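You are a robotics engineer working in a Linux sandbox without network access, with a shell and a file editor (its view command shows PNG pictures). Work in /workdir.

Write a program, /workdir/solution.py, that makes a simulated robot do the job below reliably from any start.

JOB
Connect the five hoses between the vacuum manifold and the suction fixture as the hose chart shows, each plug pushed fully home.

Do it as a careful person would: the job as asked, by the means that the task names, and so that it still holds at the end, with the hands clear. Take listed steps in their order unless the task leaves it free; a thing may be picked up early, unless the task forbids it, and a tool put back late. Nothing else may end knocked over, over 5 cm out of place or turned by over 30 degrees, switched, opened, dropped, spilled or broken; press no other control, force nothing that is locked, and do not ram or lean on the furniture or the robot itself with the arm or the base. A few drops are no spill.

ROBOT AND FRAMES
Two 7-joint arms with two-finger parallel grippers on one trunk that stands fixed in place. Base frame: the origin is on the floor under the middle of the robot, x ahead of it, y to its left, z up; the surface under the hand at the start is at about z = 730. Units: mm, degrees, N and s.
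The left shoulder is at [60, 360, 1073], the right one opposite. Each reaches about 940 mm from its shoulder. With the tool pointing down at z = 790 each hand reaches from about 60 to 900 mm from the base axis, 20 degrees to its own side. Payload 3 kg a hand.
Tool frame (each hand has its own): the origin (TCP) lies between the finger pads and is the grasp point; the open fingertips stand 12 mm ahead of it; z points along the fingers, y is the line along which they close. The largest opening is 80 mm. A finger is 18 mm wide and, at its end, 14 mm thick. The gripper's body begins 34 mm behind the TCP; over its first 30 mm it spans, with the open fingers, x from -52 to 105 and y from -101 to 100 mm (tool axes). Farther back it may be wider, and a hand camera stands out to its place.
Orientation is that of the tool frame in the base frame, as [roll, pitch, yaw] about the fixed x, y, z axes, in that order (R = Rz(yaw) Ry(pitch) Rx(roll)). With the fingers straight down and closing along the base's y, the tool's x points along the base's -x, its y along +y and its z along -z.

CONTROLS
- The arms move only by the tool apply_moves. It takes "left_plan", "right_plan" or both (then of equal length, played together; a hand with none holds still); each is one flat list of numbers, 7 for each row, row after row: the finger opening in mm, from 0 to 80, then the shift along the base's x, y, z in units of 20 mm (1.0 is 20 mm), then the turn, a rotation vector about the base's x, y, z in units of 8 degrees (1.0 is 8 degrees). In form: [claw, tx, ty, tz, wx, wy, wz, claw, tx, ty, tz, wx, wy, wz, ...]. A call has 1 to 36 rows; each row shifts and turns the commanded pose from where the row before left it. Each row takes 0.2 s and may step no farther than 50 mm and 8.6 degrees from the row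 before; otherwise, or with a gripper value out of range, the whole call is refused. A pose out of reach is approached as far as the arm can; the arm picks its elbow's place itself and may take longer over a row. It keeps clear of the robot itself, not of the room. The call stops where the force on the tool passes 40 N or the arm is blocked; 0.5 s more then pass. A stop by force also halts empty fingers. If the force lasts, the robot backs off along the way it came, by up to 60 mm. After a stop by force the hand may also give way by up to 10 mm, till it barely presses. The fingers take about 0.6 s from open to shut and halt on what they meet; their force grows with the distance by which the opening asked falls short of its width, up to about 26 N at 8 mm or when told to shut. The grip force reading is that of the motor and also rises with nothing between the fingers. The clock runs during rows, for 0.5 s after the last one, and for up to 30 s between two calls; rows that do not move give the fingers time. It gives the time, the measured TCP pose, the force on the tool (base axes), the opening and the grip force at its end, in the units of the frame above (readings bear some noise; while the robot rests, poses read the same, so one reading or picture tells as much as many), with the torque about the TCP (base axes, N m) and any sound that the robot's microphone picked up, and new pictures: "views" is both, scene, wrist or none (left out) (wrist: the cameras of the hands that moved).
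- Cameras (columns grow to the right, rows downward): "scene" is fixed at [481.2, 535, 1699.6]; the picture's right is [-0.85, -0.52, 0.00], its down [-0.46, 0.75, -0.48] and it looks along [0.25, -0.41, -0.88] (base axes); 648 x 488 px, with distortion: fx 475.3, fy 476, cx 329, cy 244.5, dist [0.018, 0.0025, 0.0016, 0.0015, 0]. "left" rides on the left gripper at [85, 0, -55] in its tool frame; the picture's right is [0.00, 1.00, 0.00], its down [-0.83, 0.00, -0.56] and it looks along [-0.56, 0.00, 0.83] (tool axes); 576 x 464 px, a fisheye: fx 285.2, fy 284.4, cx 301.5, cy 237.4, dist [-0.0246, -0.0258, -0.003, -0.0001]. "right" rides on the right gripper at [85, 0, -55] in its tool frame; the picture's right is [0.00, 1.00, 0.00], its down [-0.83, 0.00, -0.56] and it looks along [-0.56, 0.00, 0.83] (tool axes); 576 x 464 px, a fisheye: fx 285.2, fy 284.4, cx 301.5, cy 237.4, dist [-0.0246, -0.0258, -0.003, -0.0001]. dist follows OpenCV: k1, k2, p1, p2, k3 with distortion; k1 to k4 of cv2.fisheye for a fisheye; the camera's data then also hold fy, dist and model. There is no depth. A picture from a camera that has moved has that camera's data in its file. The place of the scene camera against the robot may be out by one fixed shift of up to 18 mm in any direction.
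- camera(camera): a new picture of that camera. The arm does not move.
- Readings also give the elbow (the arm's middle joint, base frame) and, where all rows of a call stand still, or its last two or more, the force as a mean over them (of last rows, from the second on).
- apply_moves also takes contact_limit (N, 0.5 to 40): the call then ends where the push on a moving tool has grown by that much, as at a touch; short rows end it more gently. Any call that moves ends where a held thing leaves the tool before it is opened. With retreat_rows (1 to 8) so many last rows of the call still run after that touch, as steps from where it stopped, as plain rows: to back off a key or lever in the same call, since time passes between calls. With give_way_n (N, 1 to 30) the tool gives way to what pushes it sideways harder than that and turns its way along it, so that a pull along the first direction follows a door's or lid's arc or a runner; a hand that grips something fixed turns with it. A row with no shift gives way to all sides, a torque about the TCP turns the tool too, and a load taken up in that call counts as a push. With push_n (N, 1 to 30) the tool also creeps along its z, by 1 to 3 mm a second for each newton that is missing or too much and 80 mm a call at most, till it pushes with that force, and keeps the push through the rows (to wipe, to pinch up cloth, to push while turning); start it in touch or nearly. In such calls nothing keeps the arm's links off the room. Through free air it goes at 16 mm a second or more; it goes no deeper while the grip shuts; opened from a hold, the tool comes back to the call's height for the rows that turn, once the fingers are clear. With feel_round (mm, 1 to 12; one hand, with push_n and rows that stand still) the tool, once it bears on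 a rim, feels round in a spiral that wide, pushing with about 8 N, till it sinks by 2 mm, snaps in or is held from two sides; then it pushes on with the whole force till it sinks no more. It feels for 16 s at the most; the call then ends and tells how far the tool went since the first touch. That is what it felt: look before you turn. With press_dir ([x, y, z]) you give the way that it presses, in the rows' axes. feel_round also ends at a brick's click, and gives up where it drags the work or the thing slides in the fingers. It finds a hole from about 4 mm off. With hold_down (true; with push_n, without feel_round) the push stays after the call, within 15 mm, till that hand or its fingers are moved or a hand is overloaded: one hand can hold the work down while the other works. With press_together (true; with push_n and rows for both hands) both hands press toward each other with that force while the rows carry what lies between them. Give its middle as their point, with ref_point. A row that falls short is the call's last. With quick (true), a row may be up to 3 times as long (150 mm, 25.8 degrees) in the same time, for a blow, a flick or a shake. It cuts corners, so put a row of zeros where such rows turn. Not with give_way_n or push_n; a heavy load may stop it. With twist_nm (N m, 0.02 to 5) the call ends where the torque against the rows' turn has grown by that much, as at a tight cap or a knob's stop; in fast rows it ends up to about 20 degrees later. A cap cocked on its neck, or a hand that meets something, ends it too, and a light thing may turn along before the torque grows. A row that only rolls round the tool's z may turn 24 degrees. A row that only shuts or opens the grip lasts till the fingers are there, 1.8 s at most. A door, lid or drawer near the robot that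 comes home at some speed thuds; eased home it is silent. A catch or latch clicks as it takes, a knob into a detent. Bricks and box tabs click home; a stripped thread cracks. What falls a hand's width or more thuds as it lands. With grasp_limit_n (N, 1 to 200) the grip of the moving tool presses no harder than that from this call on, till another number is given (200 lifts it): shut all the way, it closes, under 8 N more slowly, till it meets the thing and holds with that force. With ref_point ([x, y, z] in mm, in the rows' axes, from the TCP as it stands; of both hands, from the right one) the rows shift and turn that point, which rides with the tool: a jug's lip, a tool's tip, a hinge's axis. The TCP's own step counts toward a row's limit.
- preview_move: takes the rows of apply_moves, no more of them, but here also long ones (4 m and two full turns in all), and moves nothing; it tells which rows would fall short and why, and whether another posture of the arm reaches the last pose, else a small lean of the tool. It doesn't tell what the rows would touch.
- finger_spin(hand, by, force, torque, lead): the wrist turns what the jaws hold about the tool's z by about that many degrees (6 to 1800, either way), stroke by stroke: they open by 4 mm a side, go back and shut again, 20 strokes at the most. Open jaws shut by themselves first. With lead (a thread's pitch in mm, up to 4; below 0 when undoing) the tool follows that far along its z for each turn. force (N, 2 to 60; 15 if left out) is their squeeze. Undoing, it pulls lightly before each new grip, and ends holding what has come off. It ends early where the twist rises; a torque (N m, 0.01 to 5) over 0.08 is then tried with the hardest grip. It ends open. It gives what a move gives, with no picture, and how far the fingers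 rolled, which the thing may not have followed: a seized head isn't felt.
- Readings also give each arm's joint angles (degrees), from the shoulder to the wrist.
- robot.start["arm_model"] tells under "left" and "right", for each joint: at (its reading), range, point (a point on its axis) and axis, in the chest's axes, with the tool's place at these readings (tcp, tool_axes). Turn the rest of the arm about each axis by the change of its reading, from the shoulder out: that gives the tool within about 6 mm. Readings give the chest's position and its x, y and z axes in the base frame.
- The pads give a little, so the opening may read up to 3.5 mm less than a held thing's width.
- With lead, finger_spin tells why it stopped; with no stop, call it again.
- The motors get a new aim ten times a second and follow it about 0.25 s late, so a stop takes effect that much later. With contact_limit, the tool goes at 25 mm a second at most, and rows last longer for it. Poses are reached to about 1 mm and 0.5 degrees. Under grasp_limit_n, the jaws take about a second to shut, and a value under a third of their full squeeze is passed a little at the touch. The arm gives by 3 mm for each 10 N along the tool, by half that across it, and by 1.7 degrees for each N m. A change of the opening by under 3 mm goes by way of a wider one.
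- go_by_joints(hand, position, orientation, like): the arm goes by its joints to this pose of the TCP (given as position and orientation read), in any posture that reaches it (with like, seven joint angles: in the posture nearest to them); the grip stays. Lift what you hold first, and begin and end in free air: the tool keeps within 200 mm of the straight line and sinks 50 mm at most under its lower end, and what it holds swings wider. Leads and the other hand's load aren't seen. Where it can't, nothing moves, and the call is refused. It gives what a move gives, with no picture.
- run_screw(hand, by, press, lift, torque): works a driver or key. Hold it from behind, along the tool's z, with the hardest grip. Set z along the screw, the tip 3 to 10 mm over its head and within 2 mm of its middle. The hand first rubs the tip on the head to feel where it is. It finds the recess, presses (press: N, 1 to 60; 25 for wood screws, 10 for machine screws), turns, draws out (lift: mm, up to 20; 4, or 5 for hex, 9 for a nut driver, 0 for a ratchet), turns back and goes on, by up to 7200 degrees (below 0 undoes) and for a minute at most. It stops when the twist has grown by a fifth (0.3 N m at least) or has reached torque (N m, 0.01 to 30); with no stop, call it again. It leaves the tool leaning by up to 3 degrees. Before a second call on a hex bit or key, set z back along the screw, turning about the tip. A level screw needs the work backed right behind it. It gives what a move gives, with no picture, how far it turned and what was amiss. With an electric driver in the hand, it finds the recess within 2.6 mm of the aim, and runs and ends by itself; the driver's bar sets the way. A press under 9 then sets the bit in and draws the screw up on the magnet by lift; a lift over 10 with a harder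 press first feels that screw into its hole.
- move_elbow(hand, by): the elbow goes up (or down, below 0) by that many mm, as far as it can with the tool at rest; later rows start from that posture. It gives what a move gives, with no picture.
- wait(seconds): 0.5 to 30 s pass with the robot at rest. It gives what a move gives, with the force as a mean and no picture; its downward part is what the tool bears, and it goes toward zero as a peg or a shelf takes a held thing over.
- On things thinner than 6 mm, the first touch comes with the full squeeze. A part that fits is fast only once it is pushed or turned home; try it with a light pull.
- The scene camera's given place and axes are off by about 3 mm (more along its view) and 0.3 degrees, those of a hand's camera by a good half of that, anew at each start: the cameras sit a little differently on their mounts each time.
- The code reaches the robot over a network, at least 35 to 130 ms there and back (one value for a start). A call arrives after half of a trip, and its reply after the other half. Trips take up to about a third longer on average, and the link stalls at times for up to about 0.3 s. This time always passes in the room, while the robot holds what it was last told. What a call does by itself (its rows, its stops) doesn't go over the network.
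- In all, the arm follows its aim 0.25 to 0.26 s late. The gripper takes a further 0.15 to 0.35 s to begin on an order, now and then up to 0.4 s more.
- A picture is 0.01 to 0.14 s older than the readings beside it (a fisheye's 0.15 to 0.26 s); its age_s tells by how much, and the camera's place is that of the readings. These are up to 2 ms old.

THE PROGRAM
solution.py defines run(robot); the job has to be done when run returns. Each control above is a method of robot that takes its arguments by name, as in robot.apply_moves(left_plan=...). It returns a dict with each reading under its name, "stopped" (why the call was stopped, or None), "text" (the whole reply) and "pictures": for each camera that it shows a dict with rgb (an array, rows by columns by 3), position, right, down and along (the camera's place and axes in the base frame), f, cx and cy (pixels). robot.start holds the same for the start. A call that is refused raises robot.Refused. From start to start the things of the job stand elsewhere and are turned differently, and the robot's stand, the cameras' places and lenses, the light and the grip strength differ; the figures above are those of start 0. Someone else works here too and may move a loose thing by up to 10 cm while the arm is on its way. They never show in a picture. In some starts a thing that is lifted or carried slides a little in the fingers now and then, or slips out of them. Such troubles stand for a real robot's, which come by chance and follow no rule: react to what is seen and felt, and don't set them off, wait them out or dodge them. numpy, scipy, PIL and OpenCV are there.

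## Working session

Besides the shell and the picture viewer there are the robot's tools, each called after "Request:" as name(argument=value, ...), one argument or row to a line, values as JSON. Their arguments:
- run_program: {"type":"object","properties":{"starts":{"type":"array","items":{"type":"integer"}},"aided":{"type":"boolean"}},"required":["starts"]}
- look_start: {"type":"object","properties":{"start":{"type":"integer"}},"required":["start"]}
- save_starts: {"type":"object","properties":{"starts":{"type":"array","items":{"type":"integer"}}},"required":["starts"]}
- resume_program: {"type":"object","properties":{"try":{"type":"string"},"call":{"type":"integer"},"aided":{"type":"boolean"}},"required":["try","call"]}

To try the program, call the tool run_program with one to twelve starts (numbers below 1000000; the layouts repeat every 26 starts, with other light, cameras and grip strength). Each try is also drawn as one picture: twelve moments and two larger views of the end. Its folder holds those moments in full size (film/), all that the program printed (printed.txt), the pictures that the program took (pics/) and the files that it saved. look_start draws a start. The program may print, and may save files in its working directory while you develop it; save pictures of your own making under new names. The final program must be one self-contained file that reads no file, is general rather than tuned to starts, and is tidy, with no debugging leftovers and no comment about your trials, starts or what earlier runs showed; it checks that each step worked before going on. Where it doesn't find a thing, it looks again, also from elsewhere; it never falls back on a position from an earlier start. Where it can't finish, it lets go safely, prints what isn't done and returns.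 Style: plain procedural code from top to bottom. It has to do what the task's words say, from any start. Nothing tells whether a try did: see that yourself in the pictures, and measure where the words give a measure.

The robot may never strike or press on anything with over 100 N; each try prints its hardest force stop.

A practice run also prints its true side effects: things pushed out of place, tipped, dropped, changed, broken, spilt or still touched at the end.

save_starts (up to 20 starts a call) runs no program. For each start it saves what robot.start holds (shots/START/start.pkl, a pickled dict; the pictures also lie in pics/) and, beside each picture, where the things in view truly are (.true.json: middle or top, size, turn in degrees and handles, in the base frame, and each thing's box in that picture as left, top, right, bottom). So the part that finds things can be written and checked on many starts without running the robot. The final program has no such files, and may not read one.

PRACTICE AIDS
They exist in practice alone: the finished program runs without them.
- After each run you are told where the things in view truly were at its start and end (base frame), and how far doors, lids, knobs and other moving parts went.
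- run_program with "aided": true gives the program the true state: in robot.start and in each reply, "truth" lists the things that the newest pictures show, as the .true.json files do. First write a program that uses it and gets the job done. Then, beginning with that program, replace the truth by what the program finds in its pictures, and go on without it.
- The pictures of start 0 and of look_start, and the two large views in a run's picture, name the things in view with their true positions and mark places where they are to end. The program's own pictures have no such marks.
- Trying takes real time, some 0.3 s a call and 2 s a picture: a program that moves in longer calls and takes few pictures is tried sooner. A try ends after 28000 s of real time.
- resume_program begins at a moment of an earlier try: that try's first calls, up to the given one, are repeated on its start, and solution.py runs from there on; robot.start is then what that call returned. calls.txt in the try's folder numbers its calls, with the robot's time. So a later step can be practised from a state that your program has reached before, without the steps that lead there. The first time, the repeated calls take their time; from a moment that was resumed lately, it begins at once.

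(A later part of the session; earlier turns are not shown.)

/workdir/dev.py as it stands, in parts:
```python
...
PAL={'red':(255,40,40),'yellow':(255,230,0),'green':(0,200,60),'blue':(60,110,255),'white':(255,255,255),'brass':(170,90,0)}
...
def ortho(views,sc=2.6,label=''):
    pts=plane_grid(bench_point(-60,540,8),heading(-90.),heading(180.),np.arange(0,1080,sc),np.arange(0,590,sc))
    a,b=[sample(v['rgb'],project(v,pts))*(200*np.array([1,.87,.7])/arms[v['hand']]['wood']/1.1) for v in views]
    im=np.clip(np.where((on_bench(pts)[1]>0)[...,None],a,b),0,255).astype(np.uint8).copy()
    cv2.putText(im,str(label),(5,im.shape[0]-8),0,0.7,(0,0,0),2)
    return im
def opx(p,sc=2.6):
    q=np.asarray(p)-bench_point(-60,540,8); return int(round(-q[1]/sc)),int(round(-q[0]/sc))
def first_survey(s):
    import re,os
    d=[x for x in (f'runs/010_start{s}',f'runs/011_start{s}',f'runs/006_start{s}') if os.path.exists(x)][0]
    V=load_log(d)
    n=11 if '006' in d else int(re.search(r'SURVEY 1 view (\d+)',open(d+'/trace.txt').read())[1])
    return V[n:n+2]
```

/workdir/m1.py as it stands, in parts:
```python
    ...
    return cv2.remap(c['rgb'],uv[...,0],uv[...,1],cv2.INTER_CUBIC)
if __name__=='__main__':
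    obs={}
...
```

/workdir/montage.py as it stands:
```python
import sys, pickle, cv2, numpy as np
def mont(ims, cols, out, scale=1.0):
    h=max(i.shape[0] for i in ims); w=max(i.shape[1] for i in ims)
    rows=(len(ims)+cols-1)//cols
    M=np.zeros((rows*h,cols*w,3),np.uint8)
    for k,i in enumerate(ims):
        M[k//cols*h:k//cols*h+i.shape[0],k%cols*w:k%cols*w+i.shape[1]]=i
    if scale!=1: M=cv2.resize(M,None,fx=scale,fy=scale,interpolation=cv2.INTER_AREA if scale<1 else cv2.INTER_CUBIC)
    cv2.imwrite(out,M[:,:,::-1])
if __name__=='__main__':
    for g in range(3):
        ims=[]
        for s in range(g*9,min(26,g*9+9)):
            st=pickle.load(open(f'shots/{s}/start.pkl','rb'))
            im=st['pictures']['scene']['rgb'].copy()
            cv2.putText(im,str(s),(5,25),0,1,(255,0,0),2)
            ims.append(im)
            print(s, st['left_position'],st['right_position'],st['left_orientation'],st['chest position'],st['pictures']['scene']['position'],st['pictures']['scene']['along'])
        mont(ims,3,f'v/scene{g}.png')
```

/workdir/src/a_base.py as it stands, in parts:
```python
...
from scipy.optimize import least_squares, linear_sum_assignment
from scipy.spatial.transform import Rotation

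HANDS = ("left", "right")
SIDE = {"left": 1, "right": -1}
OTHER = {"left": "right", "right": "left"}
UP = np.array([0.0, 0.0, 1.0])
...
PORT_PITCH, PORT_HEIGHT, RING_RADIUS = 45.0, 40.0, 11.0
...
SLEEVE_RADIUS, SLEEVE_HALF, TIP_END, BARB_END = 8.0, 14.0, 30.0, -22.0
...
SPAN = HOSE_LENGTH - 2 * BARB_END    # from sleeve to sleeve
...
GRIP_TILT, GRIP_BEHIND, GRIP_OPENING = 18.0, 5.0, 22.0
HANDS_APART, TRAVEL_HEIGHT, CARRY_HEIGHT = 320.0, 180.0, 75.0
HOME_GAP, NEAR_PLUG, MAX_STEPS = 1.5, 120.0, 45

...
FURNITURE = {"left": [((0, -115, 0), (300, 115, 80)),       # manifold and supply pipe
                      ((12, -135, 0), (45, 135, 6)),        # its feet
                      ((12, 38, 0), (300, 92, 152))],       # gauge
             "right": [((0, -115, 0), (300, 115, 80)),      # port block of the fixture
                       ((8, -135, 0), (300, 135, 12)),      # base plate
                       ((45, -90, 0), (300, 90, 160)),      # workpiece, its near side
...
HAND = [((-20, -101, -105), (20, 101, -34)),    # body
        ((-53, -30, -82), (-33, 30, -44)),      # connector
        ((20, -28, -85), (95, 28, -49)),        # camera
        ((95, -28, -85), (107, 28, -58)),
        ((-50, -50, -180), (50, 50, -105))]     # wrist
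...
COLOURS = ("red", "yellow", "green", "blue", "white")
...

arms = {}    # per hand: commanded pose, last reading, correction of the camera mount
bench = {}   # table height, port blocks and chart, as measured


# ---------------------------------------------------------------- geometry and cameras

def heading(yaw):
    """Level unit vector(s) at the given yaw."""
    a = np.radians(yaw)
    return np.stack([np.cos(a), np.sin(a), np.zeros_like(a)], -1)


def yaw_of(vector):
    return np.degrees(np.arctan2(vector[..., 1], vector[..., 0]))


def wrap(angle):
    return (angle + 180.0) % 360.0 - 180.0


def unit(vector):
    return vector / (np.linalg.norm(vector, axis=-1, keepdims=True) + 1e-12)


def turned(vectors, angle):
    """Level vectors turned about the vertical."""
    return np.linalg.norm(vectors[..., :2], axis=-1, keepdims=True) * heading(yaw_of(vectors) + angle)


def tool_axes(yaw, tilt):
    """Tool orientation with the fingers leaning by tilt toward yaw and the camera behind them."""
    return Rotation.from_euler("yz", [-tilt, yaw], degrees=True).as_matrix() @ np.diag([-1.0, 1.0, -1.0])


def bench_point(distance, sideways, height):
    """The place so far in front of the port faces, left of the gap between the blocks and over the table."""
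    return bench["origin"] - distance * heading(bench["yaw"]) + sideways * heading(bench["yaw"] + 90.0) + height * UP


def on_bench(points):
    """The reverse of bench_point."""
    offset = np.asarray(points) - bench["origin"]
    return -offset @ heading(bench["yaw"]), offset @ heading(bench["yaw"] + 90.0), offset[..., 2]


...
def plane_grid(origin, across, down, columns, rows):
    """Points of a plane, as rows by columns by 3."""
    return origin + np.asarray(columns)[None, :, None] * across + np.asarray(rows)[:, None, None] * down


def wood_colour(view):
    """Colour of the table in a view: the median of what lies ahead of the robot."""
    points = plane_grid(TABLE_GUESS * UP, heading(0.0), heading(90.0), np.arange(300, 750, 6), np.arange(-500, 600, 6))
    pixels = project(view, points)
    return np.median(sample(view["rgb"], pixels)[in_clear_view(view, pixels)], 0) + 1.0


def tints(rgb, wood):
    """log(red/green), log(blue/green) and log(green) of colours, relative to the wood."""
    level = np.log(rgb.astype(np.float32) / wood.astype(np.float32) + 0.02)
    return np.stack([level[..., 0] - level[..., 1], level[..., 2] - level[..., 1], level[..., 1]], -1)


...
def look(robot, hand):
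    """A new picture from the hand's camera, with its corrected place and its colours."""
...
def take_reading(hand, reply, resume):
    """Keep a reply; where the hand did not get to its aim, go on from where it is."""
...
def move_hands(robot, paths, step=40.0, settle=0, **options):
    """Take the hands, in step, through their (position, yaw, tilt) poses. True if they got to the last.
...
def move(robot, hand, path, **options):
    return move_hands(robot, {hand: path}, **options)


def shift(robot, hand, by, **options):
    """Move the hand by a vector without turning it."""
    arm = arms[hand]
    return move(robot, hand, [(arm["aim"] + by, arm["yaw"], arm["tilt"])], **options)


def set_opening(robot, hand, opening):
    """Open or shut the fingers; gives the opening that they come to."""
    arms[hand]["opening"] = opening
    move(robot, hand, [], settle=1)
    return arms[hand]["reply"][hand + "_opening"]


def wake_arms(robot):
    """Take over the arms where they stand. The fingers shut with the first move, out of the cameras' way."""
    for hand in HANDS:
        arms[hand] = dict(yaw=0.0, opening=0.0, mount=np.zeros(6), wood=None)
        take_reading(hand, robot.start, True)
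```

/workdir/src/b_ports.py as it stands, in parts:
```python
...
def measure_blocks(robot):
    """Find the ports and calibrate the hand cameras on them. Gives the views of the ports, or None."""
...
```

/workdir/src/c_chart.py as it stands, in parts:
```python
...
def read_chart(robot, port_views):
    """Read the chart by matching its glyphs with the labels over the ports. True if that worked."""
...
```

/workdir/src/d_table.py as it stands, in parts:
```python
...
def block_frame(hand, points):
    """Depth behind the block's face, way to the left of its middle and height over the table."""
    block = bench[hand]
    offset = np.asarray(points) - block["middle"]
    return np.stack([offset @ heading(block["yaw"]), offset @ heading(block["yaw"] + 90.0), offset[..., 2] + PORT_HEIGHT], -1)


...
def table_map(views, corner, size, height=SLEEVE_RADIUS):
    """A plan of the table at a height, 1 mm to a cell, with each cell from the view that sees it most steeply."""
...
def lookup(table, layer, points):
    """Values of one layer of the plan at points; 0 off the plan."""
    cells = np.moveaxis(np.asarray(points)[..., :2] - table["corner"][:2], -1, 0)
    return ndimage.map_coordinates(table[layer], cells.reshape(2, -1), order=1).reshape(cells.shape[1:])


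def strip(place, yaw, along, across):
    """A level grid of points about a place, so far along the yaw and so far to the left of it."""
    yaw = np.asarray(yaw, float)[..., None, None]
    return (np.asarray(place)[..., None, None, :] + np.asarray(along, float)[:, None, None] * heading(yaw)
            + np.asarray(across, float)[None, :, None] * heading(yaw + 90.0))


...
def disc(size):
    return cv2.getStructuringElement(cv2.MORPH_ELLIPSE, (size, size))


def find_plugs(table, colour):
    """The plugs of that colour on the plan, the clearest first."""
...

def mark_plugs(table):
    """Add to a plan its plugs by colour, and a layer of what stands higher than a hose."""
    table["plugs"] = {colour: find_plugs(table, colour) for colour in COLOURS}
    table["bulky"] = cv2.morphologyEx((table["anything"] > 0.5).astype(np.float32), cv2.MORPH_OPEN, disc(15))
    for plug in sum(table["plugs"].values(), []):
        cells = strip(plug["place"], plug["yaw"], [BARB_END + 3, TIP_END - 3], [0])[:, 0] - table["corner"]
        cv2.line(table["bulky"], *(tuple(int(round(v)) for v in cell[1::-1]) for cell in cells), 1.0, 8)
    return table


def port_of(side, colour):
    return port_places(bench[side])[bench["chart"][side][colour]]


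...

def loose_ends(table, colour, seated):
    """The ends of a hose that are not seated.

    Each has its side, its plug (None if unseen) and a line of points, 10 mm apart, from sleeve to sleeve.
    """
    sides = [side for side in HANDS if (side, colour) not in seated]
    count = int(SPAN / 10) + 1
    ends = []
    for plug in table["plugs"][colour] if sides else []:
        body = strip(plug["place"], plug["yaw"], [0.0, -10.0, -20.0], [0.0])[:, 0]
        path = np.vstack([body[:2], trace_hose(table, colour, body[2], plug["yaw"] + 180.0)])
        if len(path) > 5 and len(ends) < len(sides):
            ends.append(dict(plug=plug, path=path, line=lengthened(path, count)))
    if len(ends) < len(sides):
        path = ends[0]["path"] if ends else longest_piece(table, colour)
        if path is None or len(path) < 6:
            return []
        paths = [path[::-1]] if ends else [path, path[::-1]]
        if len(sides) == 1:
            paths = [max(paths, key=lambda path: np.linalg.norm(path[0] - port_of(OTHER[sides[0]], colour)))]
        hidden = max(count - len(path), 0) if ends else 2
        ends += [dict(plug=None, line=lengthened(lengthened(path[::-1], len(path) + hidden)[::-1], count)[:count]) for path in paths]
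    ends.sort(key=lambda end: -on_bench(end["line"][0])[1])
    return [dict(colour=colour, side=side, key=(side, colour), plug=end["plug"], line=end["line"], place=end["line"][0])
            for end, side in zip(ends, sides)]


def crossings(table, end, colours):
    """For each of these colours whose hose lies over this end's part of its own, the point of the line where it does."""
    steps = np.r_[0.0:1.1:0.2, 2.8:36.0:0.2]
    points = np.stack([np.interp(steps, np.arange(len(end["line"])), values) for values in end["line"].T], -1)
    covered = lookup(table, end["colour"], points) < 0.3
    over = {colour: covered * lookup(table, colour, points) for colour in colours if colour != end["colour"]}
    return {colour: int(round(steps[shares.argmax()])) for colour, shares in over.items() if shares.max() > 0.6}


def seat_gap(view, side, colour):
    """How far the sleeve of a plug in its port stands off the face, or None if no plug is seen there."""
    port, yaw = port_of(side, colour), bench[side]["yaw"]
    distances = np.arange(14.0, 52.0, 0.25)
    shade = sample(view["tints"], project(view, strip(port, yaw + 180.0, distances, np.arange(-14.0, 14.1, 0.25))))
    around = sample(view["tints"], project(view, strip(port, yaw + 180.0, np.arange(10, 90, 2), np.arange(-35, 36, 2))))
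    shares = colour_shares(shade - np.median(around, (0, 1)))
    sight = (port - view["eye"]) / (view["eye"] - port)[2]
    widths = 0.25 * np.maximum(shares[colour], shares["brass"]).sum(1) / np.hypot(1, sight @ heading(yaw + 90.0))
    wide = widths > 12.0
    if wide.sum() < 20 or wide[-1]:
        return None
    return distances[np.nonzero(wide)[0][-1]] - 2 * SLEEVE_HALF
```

```bash
cd /workdir && cp -r src old/src_v2 && python3 - <<'E'
import re
def sub(f,a,b):
    s=open(f).read(); assert s.count(a)==1,(f,a,s.count(a)); open(f,'w').write(s.replace(a,b))
f='src/a_base.py'
sub(f,'HOME_GAP, NEAR_PLUG, MAX_STEPS = 1.5, 120.0, 45','HOME_GAP, NEAR_PLUG, MAX_STEPS = 1.8, 120.0, 70')
sub(f,'''arms = {}    # per hand: commanded pose, last reading, correction of the camera mount
bench = {}   # table height, port blocks and chart, as measured
''','''arms = {}     # per hand: commanded pose, last reading, correction of the camera mount
bench = {}    # table height, port blocks and chart, as measured
seated = {}   # per (side, colour) of a plug in its port: the gap that it showed when it was pushed home
missed = []   # (hand, colour, place) of the grips that did not work
''')
sub(f,'''def turned(vectors, angle):
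    """Level vectors turned about the vertical."""
    return np.linalg.norm(vectors[..., :2], axis=-1, keepdims=True) * heading(yaw_of(vectors) + angle)
''','''def level_distance(first, second):
    return np.linalg.norm((first - second)[..., :2], axis=-1)
''')
f='src/d_table.py'
sub(f,'def loose_ends(table, colour, seated):','def loose_ends(table, colour):')
sub(f,'if wide.sum() < 20 or wide[-1]:','if wide.sum() < 40 or wide[-1]:')
E
cat > src/e_hand.py <<'E'

# ---------------------------------------------------------------- room for the hand

@lru_cache
def hand_outline(opening):
    """Points on the edges of the hand, in its tool frame."""
    half = opening / 2
    fingers = [((-9, side * half, z0), (9, side * (half + thick), z1))
               for side in (1, -1) for thick, z0, z1 in ((14, -8, 12), (26, -34, -8))]
    points = []
    for low, high in HAND + fingers:
        steps = [np.linspace(a, b, int(abs(b - a) / 12) + 2) for a, b in zip(low, high)]
        grid = np.stack(np.meshgrid(*steps), -1).reshape(-1, 3)
        points.append(grid[((grid == low) | (grid == high)).sum(1) >= 2])
    return np.vstack(points)


def clearance(place, yaw, tilt, opening=GRIP_OPENING):
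    """Least distance of the hand from the furniture and from the seated plugs."""
    points = place + hand_outline(opening) @ tool_axes(yaw, tilt).T
    least = np.inf
    for side in HANDS:
        across = [(2 - bench["chart"][side][colour]) * PORT_PITCH for at, colour in seated if at == side]
        boxes = np.array(FURNITURE[side] + [((-55, y - 8, 0), (0, y + 8, PORT_HEIGHT + 8)) for y in across], float)
        local = block_frame(side, points)[:, None]
        least = min(least, np.maximum(boxes[:, 0] - local, local - boxes[:, 1]).max(-1).min())
    return least


def strain(hand, place, yaw, tilt, spare=0.0):
    """How far (mm or degrees) poses lie beyond the arm's reach or the wrist's travel, with so much to spare."""
    wrist = place - 210.0 * np.sin(np.radians(tilt)) * heading(yaw) - [60.0, SIDE[hand] * 360.0, 0.0]
    radius, roll = np.hypot(wrist[..., 0], wrist[..., 1]), yaw_of(wrist) - yaw
    return np.maximum(np.max([230.0 - radius, radius - 785.0, roll - 141.0, -200.0 - roll], 0) + spare, 0.0)


def within_reach(hand, place, yaw, tilt):
    """The yaw, taken the way round that the wrist allows, at which the hand gets to that pose; else None."""
    return next((way for way in (wrap(yaw), wrap(yaw) + 360.0) if strain(hand, place, way, tilt) == 0), None)


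def tip_height(tilt):
    """How high the tool's origin is when the fingertips all but touch the table."""
    return 12.0 * np.cos(np.radians(tilt)) + 9.0 * abs(np.sin(np.radians(tilt))) + 0.5


def at_height(place, height):
    return np.array([place[0], place[1], bench["table"] + height])


def height_of(place):
    return place[2] - bench["table"]


def travel(robot, poses, **options):
    """Take empty hands to their poses, above everything that stands on the table."""
    def raised(place):
        return at_height(place, max(height_of(place), TRAVEL_HEIGHT))

    paths = {hand: [(raised(arms[hand]["aim"]), arms[hand]["yaw"], arms[hand]["tilt"]), (raised(place), yaw, tilt), (place, yaw, tilt)]
             for hand, (place, yaw, tilt) in poses.items()}
    return move_hands(robot, paths, **options)


def holding(hand):
    """Whether the shut fingers have something between them."""
    return arms[hand]["opening"] == 0 and arms[hand]["reply"][hand + "_opening"] > 2.0


def make_room(robot, hand, places):
    """Draw the other hand aside, if it is empty and this one is to work at these places."""
    other = OTHER[hand]
    needed = max(SIDE[other] * on_bench(place)[1] for place in places) + HANDS_APART
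    if needed > SIDE[other] * on_bench(arms[other]["aim"])[1] and not holding(other):
        travel(robot, {other: (bench_point(200.0, SIDE[other] * min(needed + 20.0, 620.0), 330.0), bench["yaw"], -15.0)})


# ---------------------------------------------------------------- looking

def survey_pose(hand, variant=0):
    distance, sideways, height = ((150, 250, 330), (290, 210, 310), (110, 170, 300), (230, 330, 360))[variant % 4]
    return bench_point(distance, SIDE[hand] * sideways, height), bench["yaw"], -15.0


def survey(robot, variant):
    """Look down with both hands, from a second pose too if a plug is missing. Gives the plan and the loose ends."""
    views = []
    for pose in (variant, variant + 1):
        travel(robot, {hand: survey_pose(hand, pose) for hand in HANDS}, settle=3)
        views += [look(robot, hand) for hand in HANDS]
        table = mark_plugs(table_map(views, bench["origin"][:2] - [530.0, 600.0], (730, 1300)))
        ends = [end for colour in COLOURS for end in loose_ends(table, colour)]
        if sum(end["plug"] is not None for end in ends) + len(seated) == 2 * len(COLOURS):
            break
    return table, ends


def port_gaps(robot):
    """For each (side, colour) with its plug in the port, how far that stands off the face, seen from straight above."""
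    travel(robot, {hand: (bench_point(2 * SLEEVE_HALF + 1.0, SIDE[hand] * 185.0, TRAVEL_HEIGHT), bench["yaw"] + SIDE[hand] * 90.0, 0.0)
                   for hand in HANDS}, settle=3)
    views = {hand: look(robot, hand) for hand in HANDS}
    gaps = {(side, colour): seat_gap(views[side], side, colour) for side in HANDS for colour in COLOURS}
    return {key: gap for key, gap in gaps.items() if gap is not None}


def close_look(robot, grip):
    """Two views of a grip's place, from above to its right and to its left. None if the hand does not get there."""
    hand, yaw = grip["hand"], grip["yaw"]
    arms[hand]["opening"] = grip["opening"]
    pairs = [strip(at_height(grip["place"], 140.0), yaw, [ahead], [aside - 50.0, aside + 50.0])[0]
             for aside in (0.0, 45.0, -45.0, 70.0, -70.0) for ahead in (85.0, 50.0, 20.0, -15.0)]
    places = min(pairs, key=lambda pair: sum(strain(hand, place, yaw, 0.0) + 100.0 * (clearance(place, yaw, 0.0) < 10.0) for place in pair))
    if not travel(robot, {hand: (places[0], yaw, 0.0)}, settle=3):
        return None
    first = look(robot, hand)
    move(robot, hand, [(places[1], yaw, 0.0)], step=35.0, settle=3)
    return first, look(robot, hand)


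def near_map(views, place, height=SLEEVE_RADIUS):
    return table_map(views, place[:2] - 100.0, (200, 200), height)


def triangulate(views, places, yaw):
    """The true place of a point on a line along the yaw, which two views show at these places on one level."""
    across = heading(yaw + 90.0)
    slants = [(place - view["eye"]) / (place - view["eye"])[2] for place, view in zip(places, views)]
    rise = (places[1] - places[0]) @ across / ((slants[0] - slants[1]) @ across)
    return (places[0] + places[1] + rise * (slants[0] + slants[1])) / 2


def locate_plug(views, plug):
    """The plug, with its true height, from two close views; None if it no longer lies about there."""
    for height in (SLEEVE_RADIUS, 25.0, 45.0):
        found = [[new for new in find_plugs(near_map([view], plug["place"], height), plug["colour"])
                  if level_distance(new["place"], plug["place"]) < 45.0 and abs(wrap(new["yaw"] - plug["yaw"])) < 35.0]
                 for view in views]
        if all(found):
            first, second = found[0][0], found[1][0]
            place = triangulate(views, [first["place"], second["place"]], plug["yaw"])
            if SLEEVE_RADIUS - 4.0 < height_of(place) < 70.0:
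                return dict(first, place=place, yaw=first["yaw"] + wrap(second["yaw"] - first["yaw"]) / 2)
    return None


def locate_hose(views, colour, spot, yaw):
    """The true place and yaw of the hose that runs past a spot, from two close views; None if it is not seen there."""
    along, across = np.arange(-16.0, 16.1, 4.0), np.arange(-40.0, 40.1, 1.0)
    places, slopes = [], []
    for view in views:
        shares = lookup(near_map([view], spot), colour, strip(spot, yaw, along, across))
        shares = shares * (shares > 0.6 * shares.max(1, keepdims=True))
        rows = shares.max(1) > 0.5
        if rows.sum() < 6:
            return None
        slope, offset = theilslopes(shares[rows] @ across / shares[rows].sum(1), along[rows], method="joint")[:2]
        places.append(at_height(spot + offset * heading(yaw + 90.0), SLEEVE_RADIUS))
        slopes.append(slope)
    yaw += np.degrees(np.arctan(np.mean(slopes)))
    place = triangulate(views, places, yaw)
    return (place, yaw) if -4.0 < height_of(place) < 90.0 else None

E
cat > src/f_plan.py <<'E'

# ---------------------------------------------------------------- choosing grips

def crowded(table, layer, place, yaw, along, inner, outer):
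    """Whether a layer shows anything to the left or right of a place, between these distances."""
    across = np.arange(inner, outer + 0.1, 1.5)
    points = strip(place, yaw, np.arange(along[0], along[1] + 0.1, 2.0), np.r_[across, -across])
    return (lookup(table, layer, points) > 0.45).sum() > 2


def covered(table, plug, along):
    """Whether a hose of another colour lies over this stretch of a plug's sleeve."""
    points = strip(plug["place"], plug["yaw"], np.arange(along[0], along[1] + 0.1, 2.0), [-3.0, 0.0, 3.0])
    return any((lookup(table, colour, points) > lookup(table, plug["colour"], points) + 0.3).sum() > 2 for colour in COLOURS)


def by_connected(table, colour, place, yaw, opening):
    """Whether the fingers would come close to a connected hose other than this one."""
    return any(crowded(table, other, place, yaw, (-14, 14), 0.0, opening / 2 + 19.0) for other in {key[1] for key in seated} - {colour})


def has_missed(hand, colour, place):
    return any(miss[:2] == (hand, colour) and level_distance(miss[2], place) < 22.0 for miss in missed)


def firm_grip(table, plug, hand, side):
    """The grip with which the hand can take a plug that lies flat and free straight to a port, or None.

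    Where the wrist does not turn far enough, the fingers come askew and turn the plug as they shut.
    """
    place = at_height(plug["place"] - GRIP_BEHIND * heading(plug["yaw"]), tip_height(GRIP_TILT))
    if height_of(plug["place"]) > SLEEVE_RADIUS + 4.5 or covered(table, plug, (-12, 12)) or has_missed(hand, plug["colour"], place):
        return None
    for askew in (0.0, 10.0, 20.0):
        yaw, opening = within_reach(hand, place, plug["yaw"] - SIDE[side] * askew, GRIP_TILT), GRIP_OPENING + 0.35 * askew
        if (yaw is not None and clearance(place, yaw, GRIP_TILT, opening) > 4.0
                and not crowded(table, "anything", place, yaw, (-9, 13), opening / 2 + 1.5, opening / 2 + 15.5)):
            return dict(hand=hand, place=place, yaw=yaw, tilt=GRIP_TILT, opening=opening, widths=(12.0, 17.5), length=GRIP_BEHIND)
    return None


def upright_grips(table, colour, place, yaw, opening, **details):
    """The hands and yaws with which upright fingers can straddle a line, the handiest first."""
    grips = []
    for way in () if by_connected(table, colour, place, yaw, opening) else (yaw, yaw + 180.0):
        room = clearance(place, way, 0.0, opening)
        for hand in HANDS:
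            reached = within_reach(hand, place, way, 0.0)
            if room > 4.0 and reached is not None and not has_missed(hand, colour, place):
                awkward = (0.2 * abs(reached) + 1.5 * strain(hand, place, reached, 0.0, 25.0)
                           - 0.3 * SIDE[hand] * np.clip(on_bench(place)[1], -150, 150) - min(room, 15.0))
                grips.append(dict(details, hand=hand, place=place, yaw=reached, tilt=0.0, opening=opening, awkward=awkward))
    return sorted(grips, key=lambda grip: grip["awkward"])


def pinch_grips(table, plug):
    """Grips on the upper half of a sleeve, with the fingertips just above any hoses that lie beside it."""
    level = max(height_of(plug["place"]) - 2.0, SLEEVE_RADIUS)
    for behind in (0.0, 6.0, -6.0, 10.0):
        place = plug["place"] - behind * heading(plug["yaw"])
        beside = (place, plug["yaw"], (-10, 10), 12.0, GRIP_OPENING / 2 + 15.0)
        if level < 20.0 and crowded(table, "bulky", *beside) or covered(table, plug, (-behind - 6, -behind + 6)):
            continue
        for tips in (6.5,) if crowded(table, "anything", *beside) else (2.0, 6.5):
            grips = upright_grips(table, plug["colour"], at_height(place, tip_height(0) + max(tips, level - 4.0)), plug["yaw"],
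                                  GRIP_OPENING, widths=(11.0, 17.5), length=behind, shared=False)
            if grips:
                return grips
    return []


def lifting_grip(table, plug, hands, side):
    """The best grip with which one of these hands can begin to take the plug to its port without coiling the hose."""
    pinches = [grip for grip in pinch_grips(table, plug) if abs(wrap(grip["yaw"] - plug["yaw"])) < 1.0]
    for hand in hands:
        for grip in [firm_grip(table, plug, hand, side)] + pinches:
            if grip and grip["hand"] == hand and SIDE[side] * grip["yaw"] > -60.0:
                return grip
    return None


def straddles(table, colour, spot, yaw, length):
    """Grips on a hose at a spot where the fingers have room. The wider ones take in a loose hose beside it."""
    for (aside, opening), askew in product(((0.0, 20.0), (4.0, 28.0), (-4.0, 28.0), (9.0, 38.0), (-9.0, 38.0)), (0.0, 15.0, -15.0)):
        place = at_height(spot + aside * heading(yaw + 90.0), max(tip_height(0), height_of(spot) - 2.0))
        around = (place, yaw + askew, (-11, 11))
        if not crowded(table, "anything", *around, opening / 2 - 1.0, opening / 2 + 15.0) and not crowded(table, "bulky", *around, 0.0, opening / 2):
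            shared = any(crowded(table, other, *around, 0.0, opening / 2) for other in COLOURS if other != colour)
            grips = upright_grips(table, colour, place, yaw + askew, opening, widths=(2.5, 14.0), length=length, shared=shared, spot=spot)
            if grips:
                return grips
    return []


def hose_grips(table, end):
    """Grips along this end's part of a hose."""
    line, grips, last = end["line"], [], -np.inf
    for i in range(4, 36 if (OTHER[end["side"]], end["colour"]) in seated else 30):
        yaw = yaw_of(line[i - 2] - line[i + 2])
        if i >= last + 3 and lookup(table, end["colour"], strip(line[i], yaw, [-8, 0, 8], [-2, 0, 2])).max(1).min() > 0.5:
            found = straddles(table, end["colour"], line[i - 1:i + 2].mean(0), yaw, 10.0 * i)[:2]
            grips += found
            last = i - 2 * found[0]["shared"] if found else last
    return grips


# ---------------------------------------------------------------- choosing where to lay a hose

def too_near(points):
    """By how much plugs at these points are too near the blocks for the hand."""
    distance, sideways, _ = on_bench(points)
    return np.clip(np.minimum(135.0 - distance, 360.0 - np.abs(sideways)), 0.0, None)


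def under_loop(colour, points):
    """How deep these points lie in the area that this hose covers once it is connected."""
    left, right = (on_bench(port_of(side, colour))[1] for side in HANDS)
    distance, sideways, _ = on_bench(points)
    across = np.abs(2 * sideways - left - right) / (left - right + 110.0)
    return 250.0 * np.clip(1 - np.cbrt((np.maximum(distance, 0.0) / 250.0) ** 3 + across ** 3), 0.0, None)


def near_edge(points):
    """How far these points reach into the table's margin."""
    distance, sideways, _ = on_bench(points)
    return np.clip(np.maximum(distance - 400.0, np.maximum(-480.0 - sideways, sideways - 560.0)), 0.0, None)


def free_distance(table, colour):
    """A layer with the distance from the nearest thing on the table other than this hose. Plugs count as wider."""
    taken = ((table["anything"] > 0.45) | (table["seen"] < 0.5)).astype(np.uint8)
    taken[cv2.dilate(table[colour], disc(7)) > 0.4] = 0
    for plug in sorted(sum(table["plugs"].values(), []), key=lambda plug: plug["colour"] != colour):
        draw_plug(taken, table, plug, *((0, 20) if plug["colour"] == colour else (1, 26)))
    return cv2.distanceTransform(1 - taken, cv2.DIST_L2, 3)


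def room_for_plug(table, places, yaws):
    return lookup(table, "free", strip(places, yaws, [-20.0, -7.0, 6.0, 19.0], [0.0])).min((-2, -1))


def dragged(end, grip, goals):
    """For each goal of the grip, the points of the hose and the yaw of its plug when it has been laid down there.

    Held near a plug, the hose swings like a rod about its far end. Held in the middle, it bows and its ends lag.
    """
    held, length, far = grip["place"], grip["length"], at_height(end["line"][-1], height_of(grip["place"]))
    anchored = (OTHER[end["side"]], end["colour"]) in seated
    if anchored:
        far = at_height(port_of(OTHER[end["side"]], end["colour"]), height_of(held))
    ways = []
    for tip, reach in ((at_height(end["line"][0], height_of(held)), length), (far, SPAN - length)):
        axis = unit(tip - held)
        aside = goals - held - np.outer((goals - held) @ axis, axis)
        way = tip - held - aside * np.interp(reach, [150, 190, 260, 340, 420], [0.0, 0.45, 0.57, 0.82, 1.1])
        ways.append(way / np.maximum(np.linalg.norm(way, axis=1, keepdims=True), max(reach, 1.0)))
    if anchored:
        ways[1] = (far - goals) / (SPAN - length)
    if length <= NEAR_PLUG:
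        chord = yaw_of(-ways[1])
        ways[0] = heading(chord + anchored * 0.5 * wrap(chord - bench["yaw"] - 180.0))
    along = (10.0 * np.arange(len(end["line"])) - length)[:, None]
    return goals[:, None] + np.maximum(-along, 0.0) * ways[0][:, None] + np.maximum(along, 0.0) * ways[1][:, None], yaw_of(ways[0])


def plug_costs(table, end, places, yaws, loops, doubt):
    """How bad it is for a plug to lie at these places, give or take the doubt. Loops has a weight for each colour."""
    side, inward = end["side"], places + doubt * unit(bench_point(-100.0, 0.0, 0.0) - places)
    yaws = wrap(yaws - SIDE[side] * 90.0) + SIDE[side] * 90.0
    crowding = np.maximum(44.0 - room_for_plug(table, places, yaws), 0.0) if doubt < 20.0 else 20.0
    stuck = (end["grip"] is None) * np.maximum(50.0 - level_distance(places, end["place"]), 0.0)
    return (5.0 * too_near(inward) + 2.5 * crowding + 3.0 * stuck + 6.0 * strain(side, places, yaws - SIDE[side] * 8.0, GRIP_TILT)
            + np.max([0.0 * yaws] + [weight * under_loop(colour, inward) for colour, weight in loops.items()], 0))


def best_goal(table, hose, end, grip, hoses, loops):
    """The cheapest (cost, place, yaw) for the gripping hand that leaves both plugs free and handy, or None."""
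    line, hand, length, near = end["line"], grip["hand"], grip["length"], grip["length"] <= NEAR_PLUG
    steps = np.arange(-240.0, 241.0, 12.0) * (1.0 if near else 1.2)
    goals = plane_grid(grip["place"], heading(0.0), heading(90.0), steps, steps).reshape(-1, 3)
    after, plug_yaws = dragged(end, grip, goals)
    travelled, doubt = level_distance(goals, grip["place"]), 12.0 if near else 30.0
    pushed = sum(np.maximum(level_distance(grip["place"], tip) - level_distance(goals, tip), 0.0) for tip in line[[-1] if near else [0, -1]])
    costs = (0.4 * travelled + 3.0 * pushed + 8.0 * near_edge(after).max(1) + 2.0 * too_near(after).mean(1)
             + plug_costs(table, end, after[:, 0], plug_yaws, loops, doubt))
    for far_end in [other for other in hose["ends"] if other is not end]:
        moved = after[:, -1] - line[-1]
        costs += plug_costs(table, far_end, far_end["place"] + moved * [1, 1, 0], yaw_of(after[:, -1] - after[:, -3]), loops, doubt)
        costs += 2.0 * np.maximum(HANDS_APART + 60.0 - SIDE[end["side"]] * (on_bench(after[:, 0])[1] - on_bench(after[:, -1])[1]), 0.0)
    if (OTHER[end["side"]], hose["colour"]) in seated:
        costs[level_distance(goals, port_of(OTHER[end["side"]], hose["colour"])) > SPAN - length - 70.0] = np.inf
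    for other in hoses:
        if other["colour"] in hose["under"]:
            i = level_distance(line, hose["under"][other["colour"]]).argmin()
            outward = np.maximum(on_bench(after[:, i])[0] - on_bench(line[i])[0], 0.0)
            outermost = on_bench(other["ends"][0]["line"])[0].max()
            costs += 0.5 * level_distance(after[:, i], line[i]) + 4.0 * np.clip(outermost + 1.5 * outward - 440.0, 0.0, 1.5 * outward)
    yaws = grip["yaw"] + near * wrap(2 * (plug_yaws - grip["yaw"])) / 2
    costs[(travelled < min(25.0 + 10.0 * hose["tries"], 80.0)) | (strain(hand, goals, yaws, 0.0, 3.0) > 0)] = np.inf
    for i in np.argsort(costs)[:min(np.isfinite(costs).sum(), 200)]:
        if clearance(goals[i], yaws[i], 0.0, 30.0) > 8.0:
            return costs[i] + 0.3 * min(length, 150.0) + 20.0 * (length > SLEEVE_HALF) + 150.0 * grip["shared"] + grip["awkward"], goals[i], yaws[i]
    return None


def plan_shift(table, hose, hoses, next_colour):
    """The end, the grip, and the place and yaw to take it to, that bring a hose to a better place; or None."""
    table["free"] = free_distance(table, hose["colour"])
    to_come = {other["colour"]: 1.5 for other in hoses if hose["colour"] != next_colour}
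    loops = {**to_come, **{colour: 4.0 for colour in [next_colour] + [key[1] for key in seated]}}
    loops.pop(hose["colour"], None)
    plans = []
    for end in hose["ends"]:
        for grip in hose_grips(table, end) + (pinch_grips(table, end["plug"])[:2] if end["plug"] else []):
            goal = best_goal(table, hose, end, grip, hoses, loops)
            if goal:
                plans.append((goal[0], end, grip, *goal[1:]))
    return min(plans, key=lambda plan: plan[0])[1:] if plans else None


def regrip_goal(table, end, grip):
    """The nearest place and yaw at which a pinched plug can be gripped firmly, with the far end left alone; or None."""
    table["free"] = free_distance(table, end["colour"])
    steps, far = np.arange(-120.0, 121.0, 6.0), end["line"][-1]
    goals = np.tile(plane_grid(grip["place"], heading(0.0), heading(90.0), steps, steps).reshape(-1, 3), (2, 1))
    turns = np.repeat([0.0, -SIDE[end["side"]] * 20.0], len(steps) ** 2)
    yaws = grip["yaw"] + wrap(yaw_of(goals - far) - yaw_of(grip["place"] - far)) + turns
    room, stretch = room_for_plug(table, goals, yaws), level_distance(goals, far) - level_distance(grip["place"], far)
    costs = level_distance(goals, grip["place"]) + np.abs(turns) + 4.0 * np.abs(stretch) + 4.0 * np.maximum(40.0 - room, 0.0) + 5.0 * near_edge(goals)
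    costs[(room < 28.0) | (stretch > 10.0) | (strain(grip["hand"], goals, yaws, GRIP_TILT) > 0)] = np.inf
    for i in np.argsort(costs)[:min(np.isfinite(costs).sum(), 300)]:
        if clearance(at_height(goals[i], tip_height(GRIP_TILT)), yaws[i], GRIP_TILT) > 8.0:
            return goals[i], yaws[i]
    return None

E
cat > src/g_act.py <<'E'

# ---------------------------------------------------------------- handling

def let_go(robot, hand):
    """Open the fingers and rise straight up, opening them wider on the way so that no hose stays caught."""
    set_opening(robot, hand, max(arms[hand]["opening"], 25.0))
    shift(robot, hand, 30.0 * UP, step=16.0)
    arms[hand]["opening"] = 50.0
    shift(robot, hand, max(TRAVEL_HEIGHT - height_of(arms[hand]["aim"]), 0.0) * UP)


def lower(robot, hand, place, yaw, tilt):
    """Bring the hand down to a pose, the last of the way slowly and no farther than a light touch."""
    move(robot, hand, [(place + 26.0 * UP, yaw, tilt)], step=25.0, settle=2)
    move(robot, hand, [(place, yaw, tilt)], step=3.0, contact_limit=6.0)


def take(robot, grip):
    """Lower the fingers round the thing and shut them. True if they hold something of its width."""
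    hand, place, pose = grip["hand"], grip["place"], (grip["yaw"], grip["tilt"])
    arms[hand]["opening"] = grip["opening"]
    if move(robot, hand, [(at_height(place, 140.0), *pose)]):
        lower(robot, hand, place, *pose)
        if arms[hand]["at"][2] < place[2] + 3.5 and grip["widths"][0] < set_opening(robot, hand, 0.0) < grip["widths"][1]:
            return True
    let_go(robot, hand)
    return False


def carry(robot, goals, height, **options):
    """Lift what the hands hold and take it over their (place, yaw) goals, turning only away from the blocks.

    True if they got there and still hold it. A hand that has lost its hold rises out of the way.
    """
    def away(place):
        distance, sideways, _ = on_bench(place)
        return bench_point(max(distance, 115.0), sideways, height)

    paths = {}
    for hand, (goal, yaw) in goals.items():
        start, start_yaw, tilt = arms[hand]["aim"], arms[hand]["yaw"], arms[hand]["tilt"]
        paths[hand] = [(at_height(start, height), start_yaw, tilt), (away(start), start_yaw, tilt),
                       (away(goal), yaw, tilt), (at_height(goal, height), yaw, tilt)]
    arrived = move_hands(robot, paths, step=25.0, **options)
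    empty = [hand for hand in goals if not holding(hand)]
    for hand in empty:
        let_go(robot, hand)
    return arrived and not empty


def set_down(robot, hand):
    """Lay down what the hand still holds, where it is, and let go."""
    arm = arms[hand]
    if holding(hand):
        lower(robot, hand, at_height(arm["aim"], tip_height(arm["tilt"]) + 7.0), arm["yaw"], arm["tilt"])
        let_go(robot, hand)


def aimed_anew(views, end, grip):
    """The grip, set right by the close views; None if it is no longer to be had."""
    colour, grips = end["colour"], []
    if grip["length"] < SLEEVE_HALF:
        plug = locate_plug(views, end["plug"])
        if plug:
            grips = pinch_grips(mark_plugs(near_map(views, plug["place"], height_of(plug["place"]))), plug)
    else:
        found = locate_hose(views, colour, grip["spot"], grip["yaw"])
        if found:
            spot, yaw = found
            near = mark_plugs(near_map(views, spot, height_of(spot)))
            for along in (0.0, 8.0, -8.0, 16.0, -16.0):
                grips += straddles(near, colour, spot + along * heading(yaw), yaw, grip["length"])
    grips = [new for new in grips if new["hand"] == grip["hand"] and abs(new["yaw"] - grip["yaw"]) < 45.0]
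    return min(grips, key=lambda new: new["shared"], default=None)


def shift_hose(robot, end, planned, goal, yaw):
    """Take a hose by the grip and lay it down at the goal. With plugs seated, a light tug ends the move."""
    hand = planned["hand"]
    make_room(robot, hand, [planned["place"], goal])
    views = close_look(robot, planned)
    grip = views and aimed_anew(views, end, planned)
    done = grip and take(robot, grip)
    if done:
        height = max(55.0 + 0.33 * min(grip["length"], 200.0), height_of(grip["place"]) + 30.0)
        done = carry(robot, {hand: (goal, yaw)}, height, **({"contact_limit": 5.0} if seated else {}))
        set_down(robot, hand)
    if not done:
        missed.append((hand, end["colour"], planned["place"]))


def regrip(robot, grip, goal, yaw):
    """Take a pinched plug to a free place and grip it firmly there, without letting it go. True if that worked."""
    hand = grip["hand"]
    if not carry(robot, {hand: (goal, yaw)}, max(50.0, height_of(grip["place"]) + 30.0)):
        return False
    lower(robot, hand, at_height(goal, tip_height(0) + 6.5), yaw, 0.0)
    set_opening(robot, hand, 2 * SLEEVE_RADIUS + 3.5)
    place = at_height(goal + (grip["length"] - GRIP_BEHIND) * heading(yaw), tip_height(GRIP_TILT))
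    move(robot, hand, [(place + 5.0 * UP, yaw, GRIP_TILT)], settle=2)
    move(robot, hand, [(place, yaw, GRIP_TILT)], step=2.0, contact_limit=6.0)
    return arms[hand]["at"][2] < place[2] + 3.0 and 12.0 < set_opening(robot, hand, 0.0) < 17.5


def pick_up(robot, table, end):
    """Get the plug firmly between the fingers while it lies level on the table. True if that worked."""
    hand = end["grip"]["hand"]
    make_room(robot, hand, [end["place"], port_of(*end["key"])])
    views = close_look(robot, end["grip"])
    plug = views and locate_plug(views, end["plug"])
    grip = plug and lifting_grip(mark_plugs(near_map(views, plug["place"], height_of(plug["place"]))), plug, [hand], end["side"])
    if not grip:
        return False
    if grip["tilt"] == GRIP_TILT:
        return take(robot, grip)
    goal = regrip_goal(table, end, grip)
    if not goal or not take(robot, grip):
        return False
    if regrip(robot, grip, *goal):
        return True
    set_down(robot, hand) if holding(hand) else let_go(robot, hand)
    return False


def push(robot, hand, side, **options):
    """Push the held plug at the block. Gives whether it sank in, and whether it snapped."""
    reply = robot.apply_moves(**{hand + "_plan": [0.0] * 35}, push_n=15.0, press_dir=heading(bench[side]["yaw"]).tolist(), **options)
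    take_reading(hand, reply, True)
    snapped = "snap" in str(reply.get("heard", ""))
    return snapped or "sank" in str(reply["stopped"]), snapped


def push_again(robot, hand, side, colour, gap):
    """Grip a plug afresh where it stands in its port, which lets it come level, and push it to the bottom."""
    yaw = bench[side]["yaw"]
    place = port_of(side, colour) - (SLEEVE_HALF + GRIP_BEHIND + gap) * heading(yaw) + (tip_height(GRIP_TILT) - SLEEVE_RADIUS) * UP
    set_opening(robot, hand, GRIP_OPENING + 2.0)
    if np.linalg.norm(arms[hand]["aim"] - place) > 20.0:
        make_room(robot, hand, [place])
        travel(robot, {hand: (place + 60.0 * UP, yaw, GRIP_TILT)})
        lower(robot, hand, place, yaw, GRIP_TILT)
    else:
        move(robot, hand, [(place, yaw, GRIP_TILT)], step=3.0, contact_limit=6.0)
    if 12.0 < set_opening(robot, hand, 0.0) < 17.5:
        if gap > 2.5:
            push(robot, hand, side, feel_round=1.0)
        push(robot, hand, side)


def plug_in(robot, hand, side, colour):
    """Push the held plug into its port and let go of it there. False if it did not go in."""
    arm, yaw = arms[hand], bench[side]["yaw"]
    ahead = heading(yaw)
    touch = port_of(side, colour) - (TIP_END + GRIP_BEHIND) * ahead + arm["over_axis"] * UP
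    make_room(robot, hand, [touch])
    if not carry(robot, {hand: (touch - 20.0 * ahead, yaw)}, CARRY_HEIGHT):
        return False
    for radius in (4.0, 7.0):
        move(robot, hand, [(touch - 20.0 * ahead, yaw, GRIP_TILT)], step=12.0, settle=3)
        move(robot, hand, [(touch - 5.0 * ahead, yaw, GRIP_TILT)], step=4.0, contact_limit=5.0)
        if not holding(hand):
            break
        sank, snapped = push(robot, hand, side, feel_round=radius)
        if sank and (arm["at"] - touch) @ ahead > 5.0:
            if snapped:
                push(robot, hand, side)
            else:
                push_again(robot, hand, side, colour, 5.0)
            let_go(robot, hand)
            seated[side, colour] = None
            return True
        shift(robot, hand, -((arm["at"] - touch) @ ahead + 20.0) * ahead, step=8.0)
    if not holding(hand):
        let_go(robot, hand)
    return False


def put_back(robot, taken):
    """Lay the plugs that the hands still hold in front of the loops, with the hose slack."""
    goals = {}
    for hand, end in taken.items():
        if holding(hand):
            side = end["side"]
            anchored = (OTHER[side], end["colour"]) in seated
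            sideways = on_bench(port_of(OTHER[side], end["colour"]))[1] + SIDE[side] * 330.0 if anchored else SIDE[side] * 250.0
            goals[hand] = (bench_point(290.0, sideways, 0.0), bench["yaw"] + SIDE[side] * 75.0)
    if goals:
        carry(robot, goals, CARRY_HEIGHT)
    for hand in goals:
        set_down(robot, hand)


def connect(robot, table, ends):
    """Take up these ends of a hose, one in each hand, and plug them in."""
    taken = {}
    for end in sorted(ends, key=lambda end: end["grip"]["tilt"]):
        hand = end["grip"]["hand"]
        if not pick_up(robot, table, end):
            missed.append((hand, end["colour"], end["place"]))
            for other in taken:
                let_go(robot, other)
            return
        arms[hand]["over_axis"] = height_of(arms[hand]["at"]) - SLEEVE_RADIUS
        taken[hand] = end
    places = {hand: on_bench(port_of(*end["key"]))[1] for hand, end in taken.items()}
    if len(taken) == 2:
        places["right"] = min(places["right"], places["left"] - HANDS_APART)
    going = carry(robot, {hand: (bench_point(115.0, places[hand], 0.0), bench["yaw"]) for hand in taken}, CARRY_HEIGHT)
    for hand in sorted(taken):
        going = going and holding(hand) and plug_in(robot, hand, *taken[hand]["key"])
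    put_back(robot, taken)

E
cat > src/h_main.py <<'E'

# ---------------------------------------------------------------- the job

def check_ports(robot):
    """See which plugs are in their ports, and push home any that stand off or have crept out. Gives those that are home."""
    for round_ in range(4):
        gaps, known = port_gaps(robot), dict(seated)
        short = [key for key, gap in gaps.items() if gap > HOME_GAP or known.get(key) is not None and gap > known[key] + 0.8]
        seated.clear()
        seated.update({key: None if key in short else gap if known.get(key) is None else known[key] for key, gap in gaps.items()})
        if not short or round_ == 3:
            return set(gaps) - set(short)
        for side, colour in short:
            push_again(robot, side, side, colour, gaps[side, colour])
            let_go(robot, side)


def describe_hoses(table, ends, tries):
    """The loose hoses, each with its ends, the grips (if any) that would connect them and the hoses that lie over it."""
    for end in ends:
        side, hands = end["side"], [end["side"]]
        if (OTHER[side], end["colour"]) in seated and within_reach(OTHER[side], port_of(*end["key"]), bench["yaw"], GRIP_TILT) is not None:
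            hands.append(OTHER[side])
        end["grip"] = end["plug"] and lifting_grip(table, end["plug"], hands, side)
    colours = [colour for colour in COLOURS if any(end["colour"] == colour for end in ends)]
    hoses = []
    for colour in colours:
        own = [end for end in ends if end["colour"] == colour]
        cramped = len(own) == 2 and on_bench(own[0]["place"])[1] - on_bench(own[1]["place"])[1] < HANDS_APART
        hoses.append(dict(colour=colour, ends=own, tries=tries.get(colour, 0), cramped=cramped,
                          under={other: place for end in own for other, place in crossings(table, end, colours).items()},
                          unready=sum(not end["grip"] for end in own) + cramped,
                          hemmed=any(too_near(end["place"]) > 10.0 and not end["grip"] for end in own),
                          distance=on_bench(own[0]["line"])[0].mean()))
    return hoses


def in_the_way(hose, hoses):
    """The other hoses that would be hard to get at once this one is connected."""
    return [other for other in hoses if other is not hose
            and (other["hemmed"] and other["tries"] < 12
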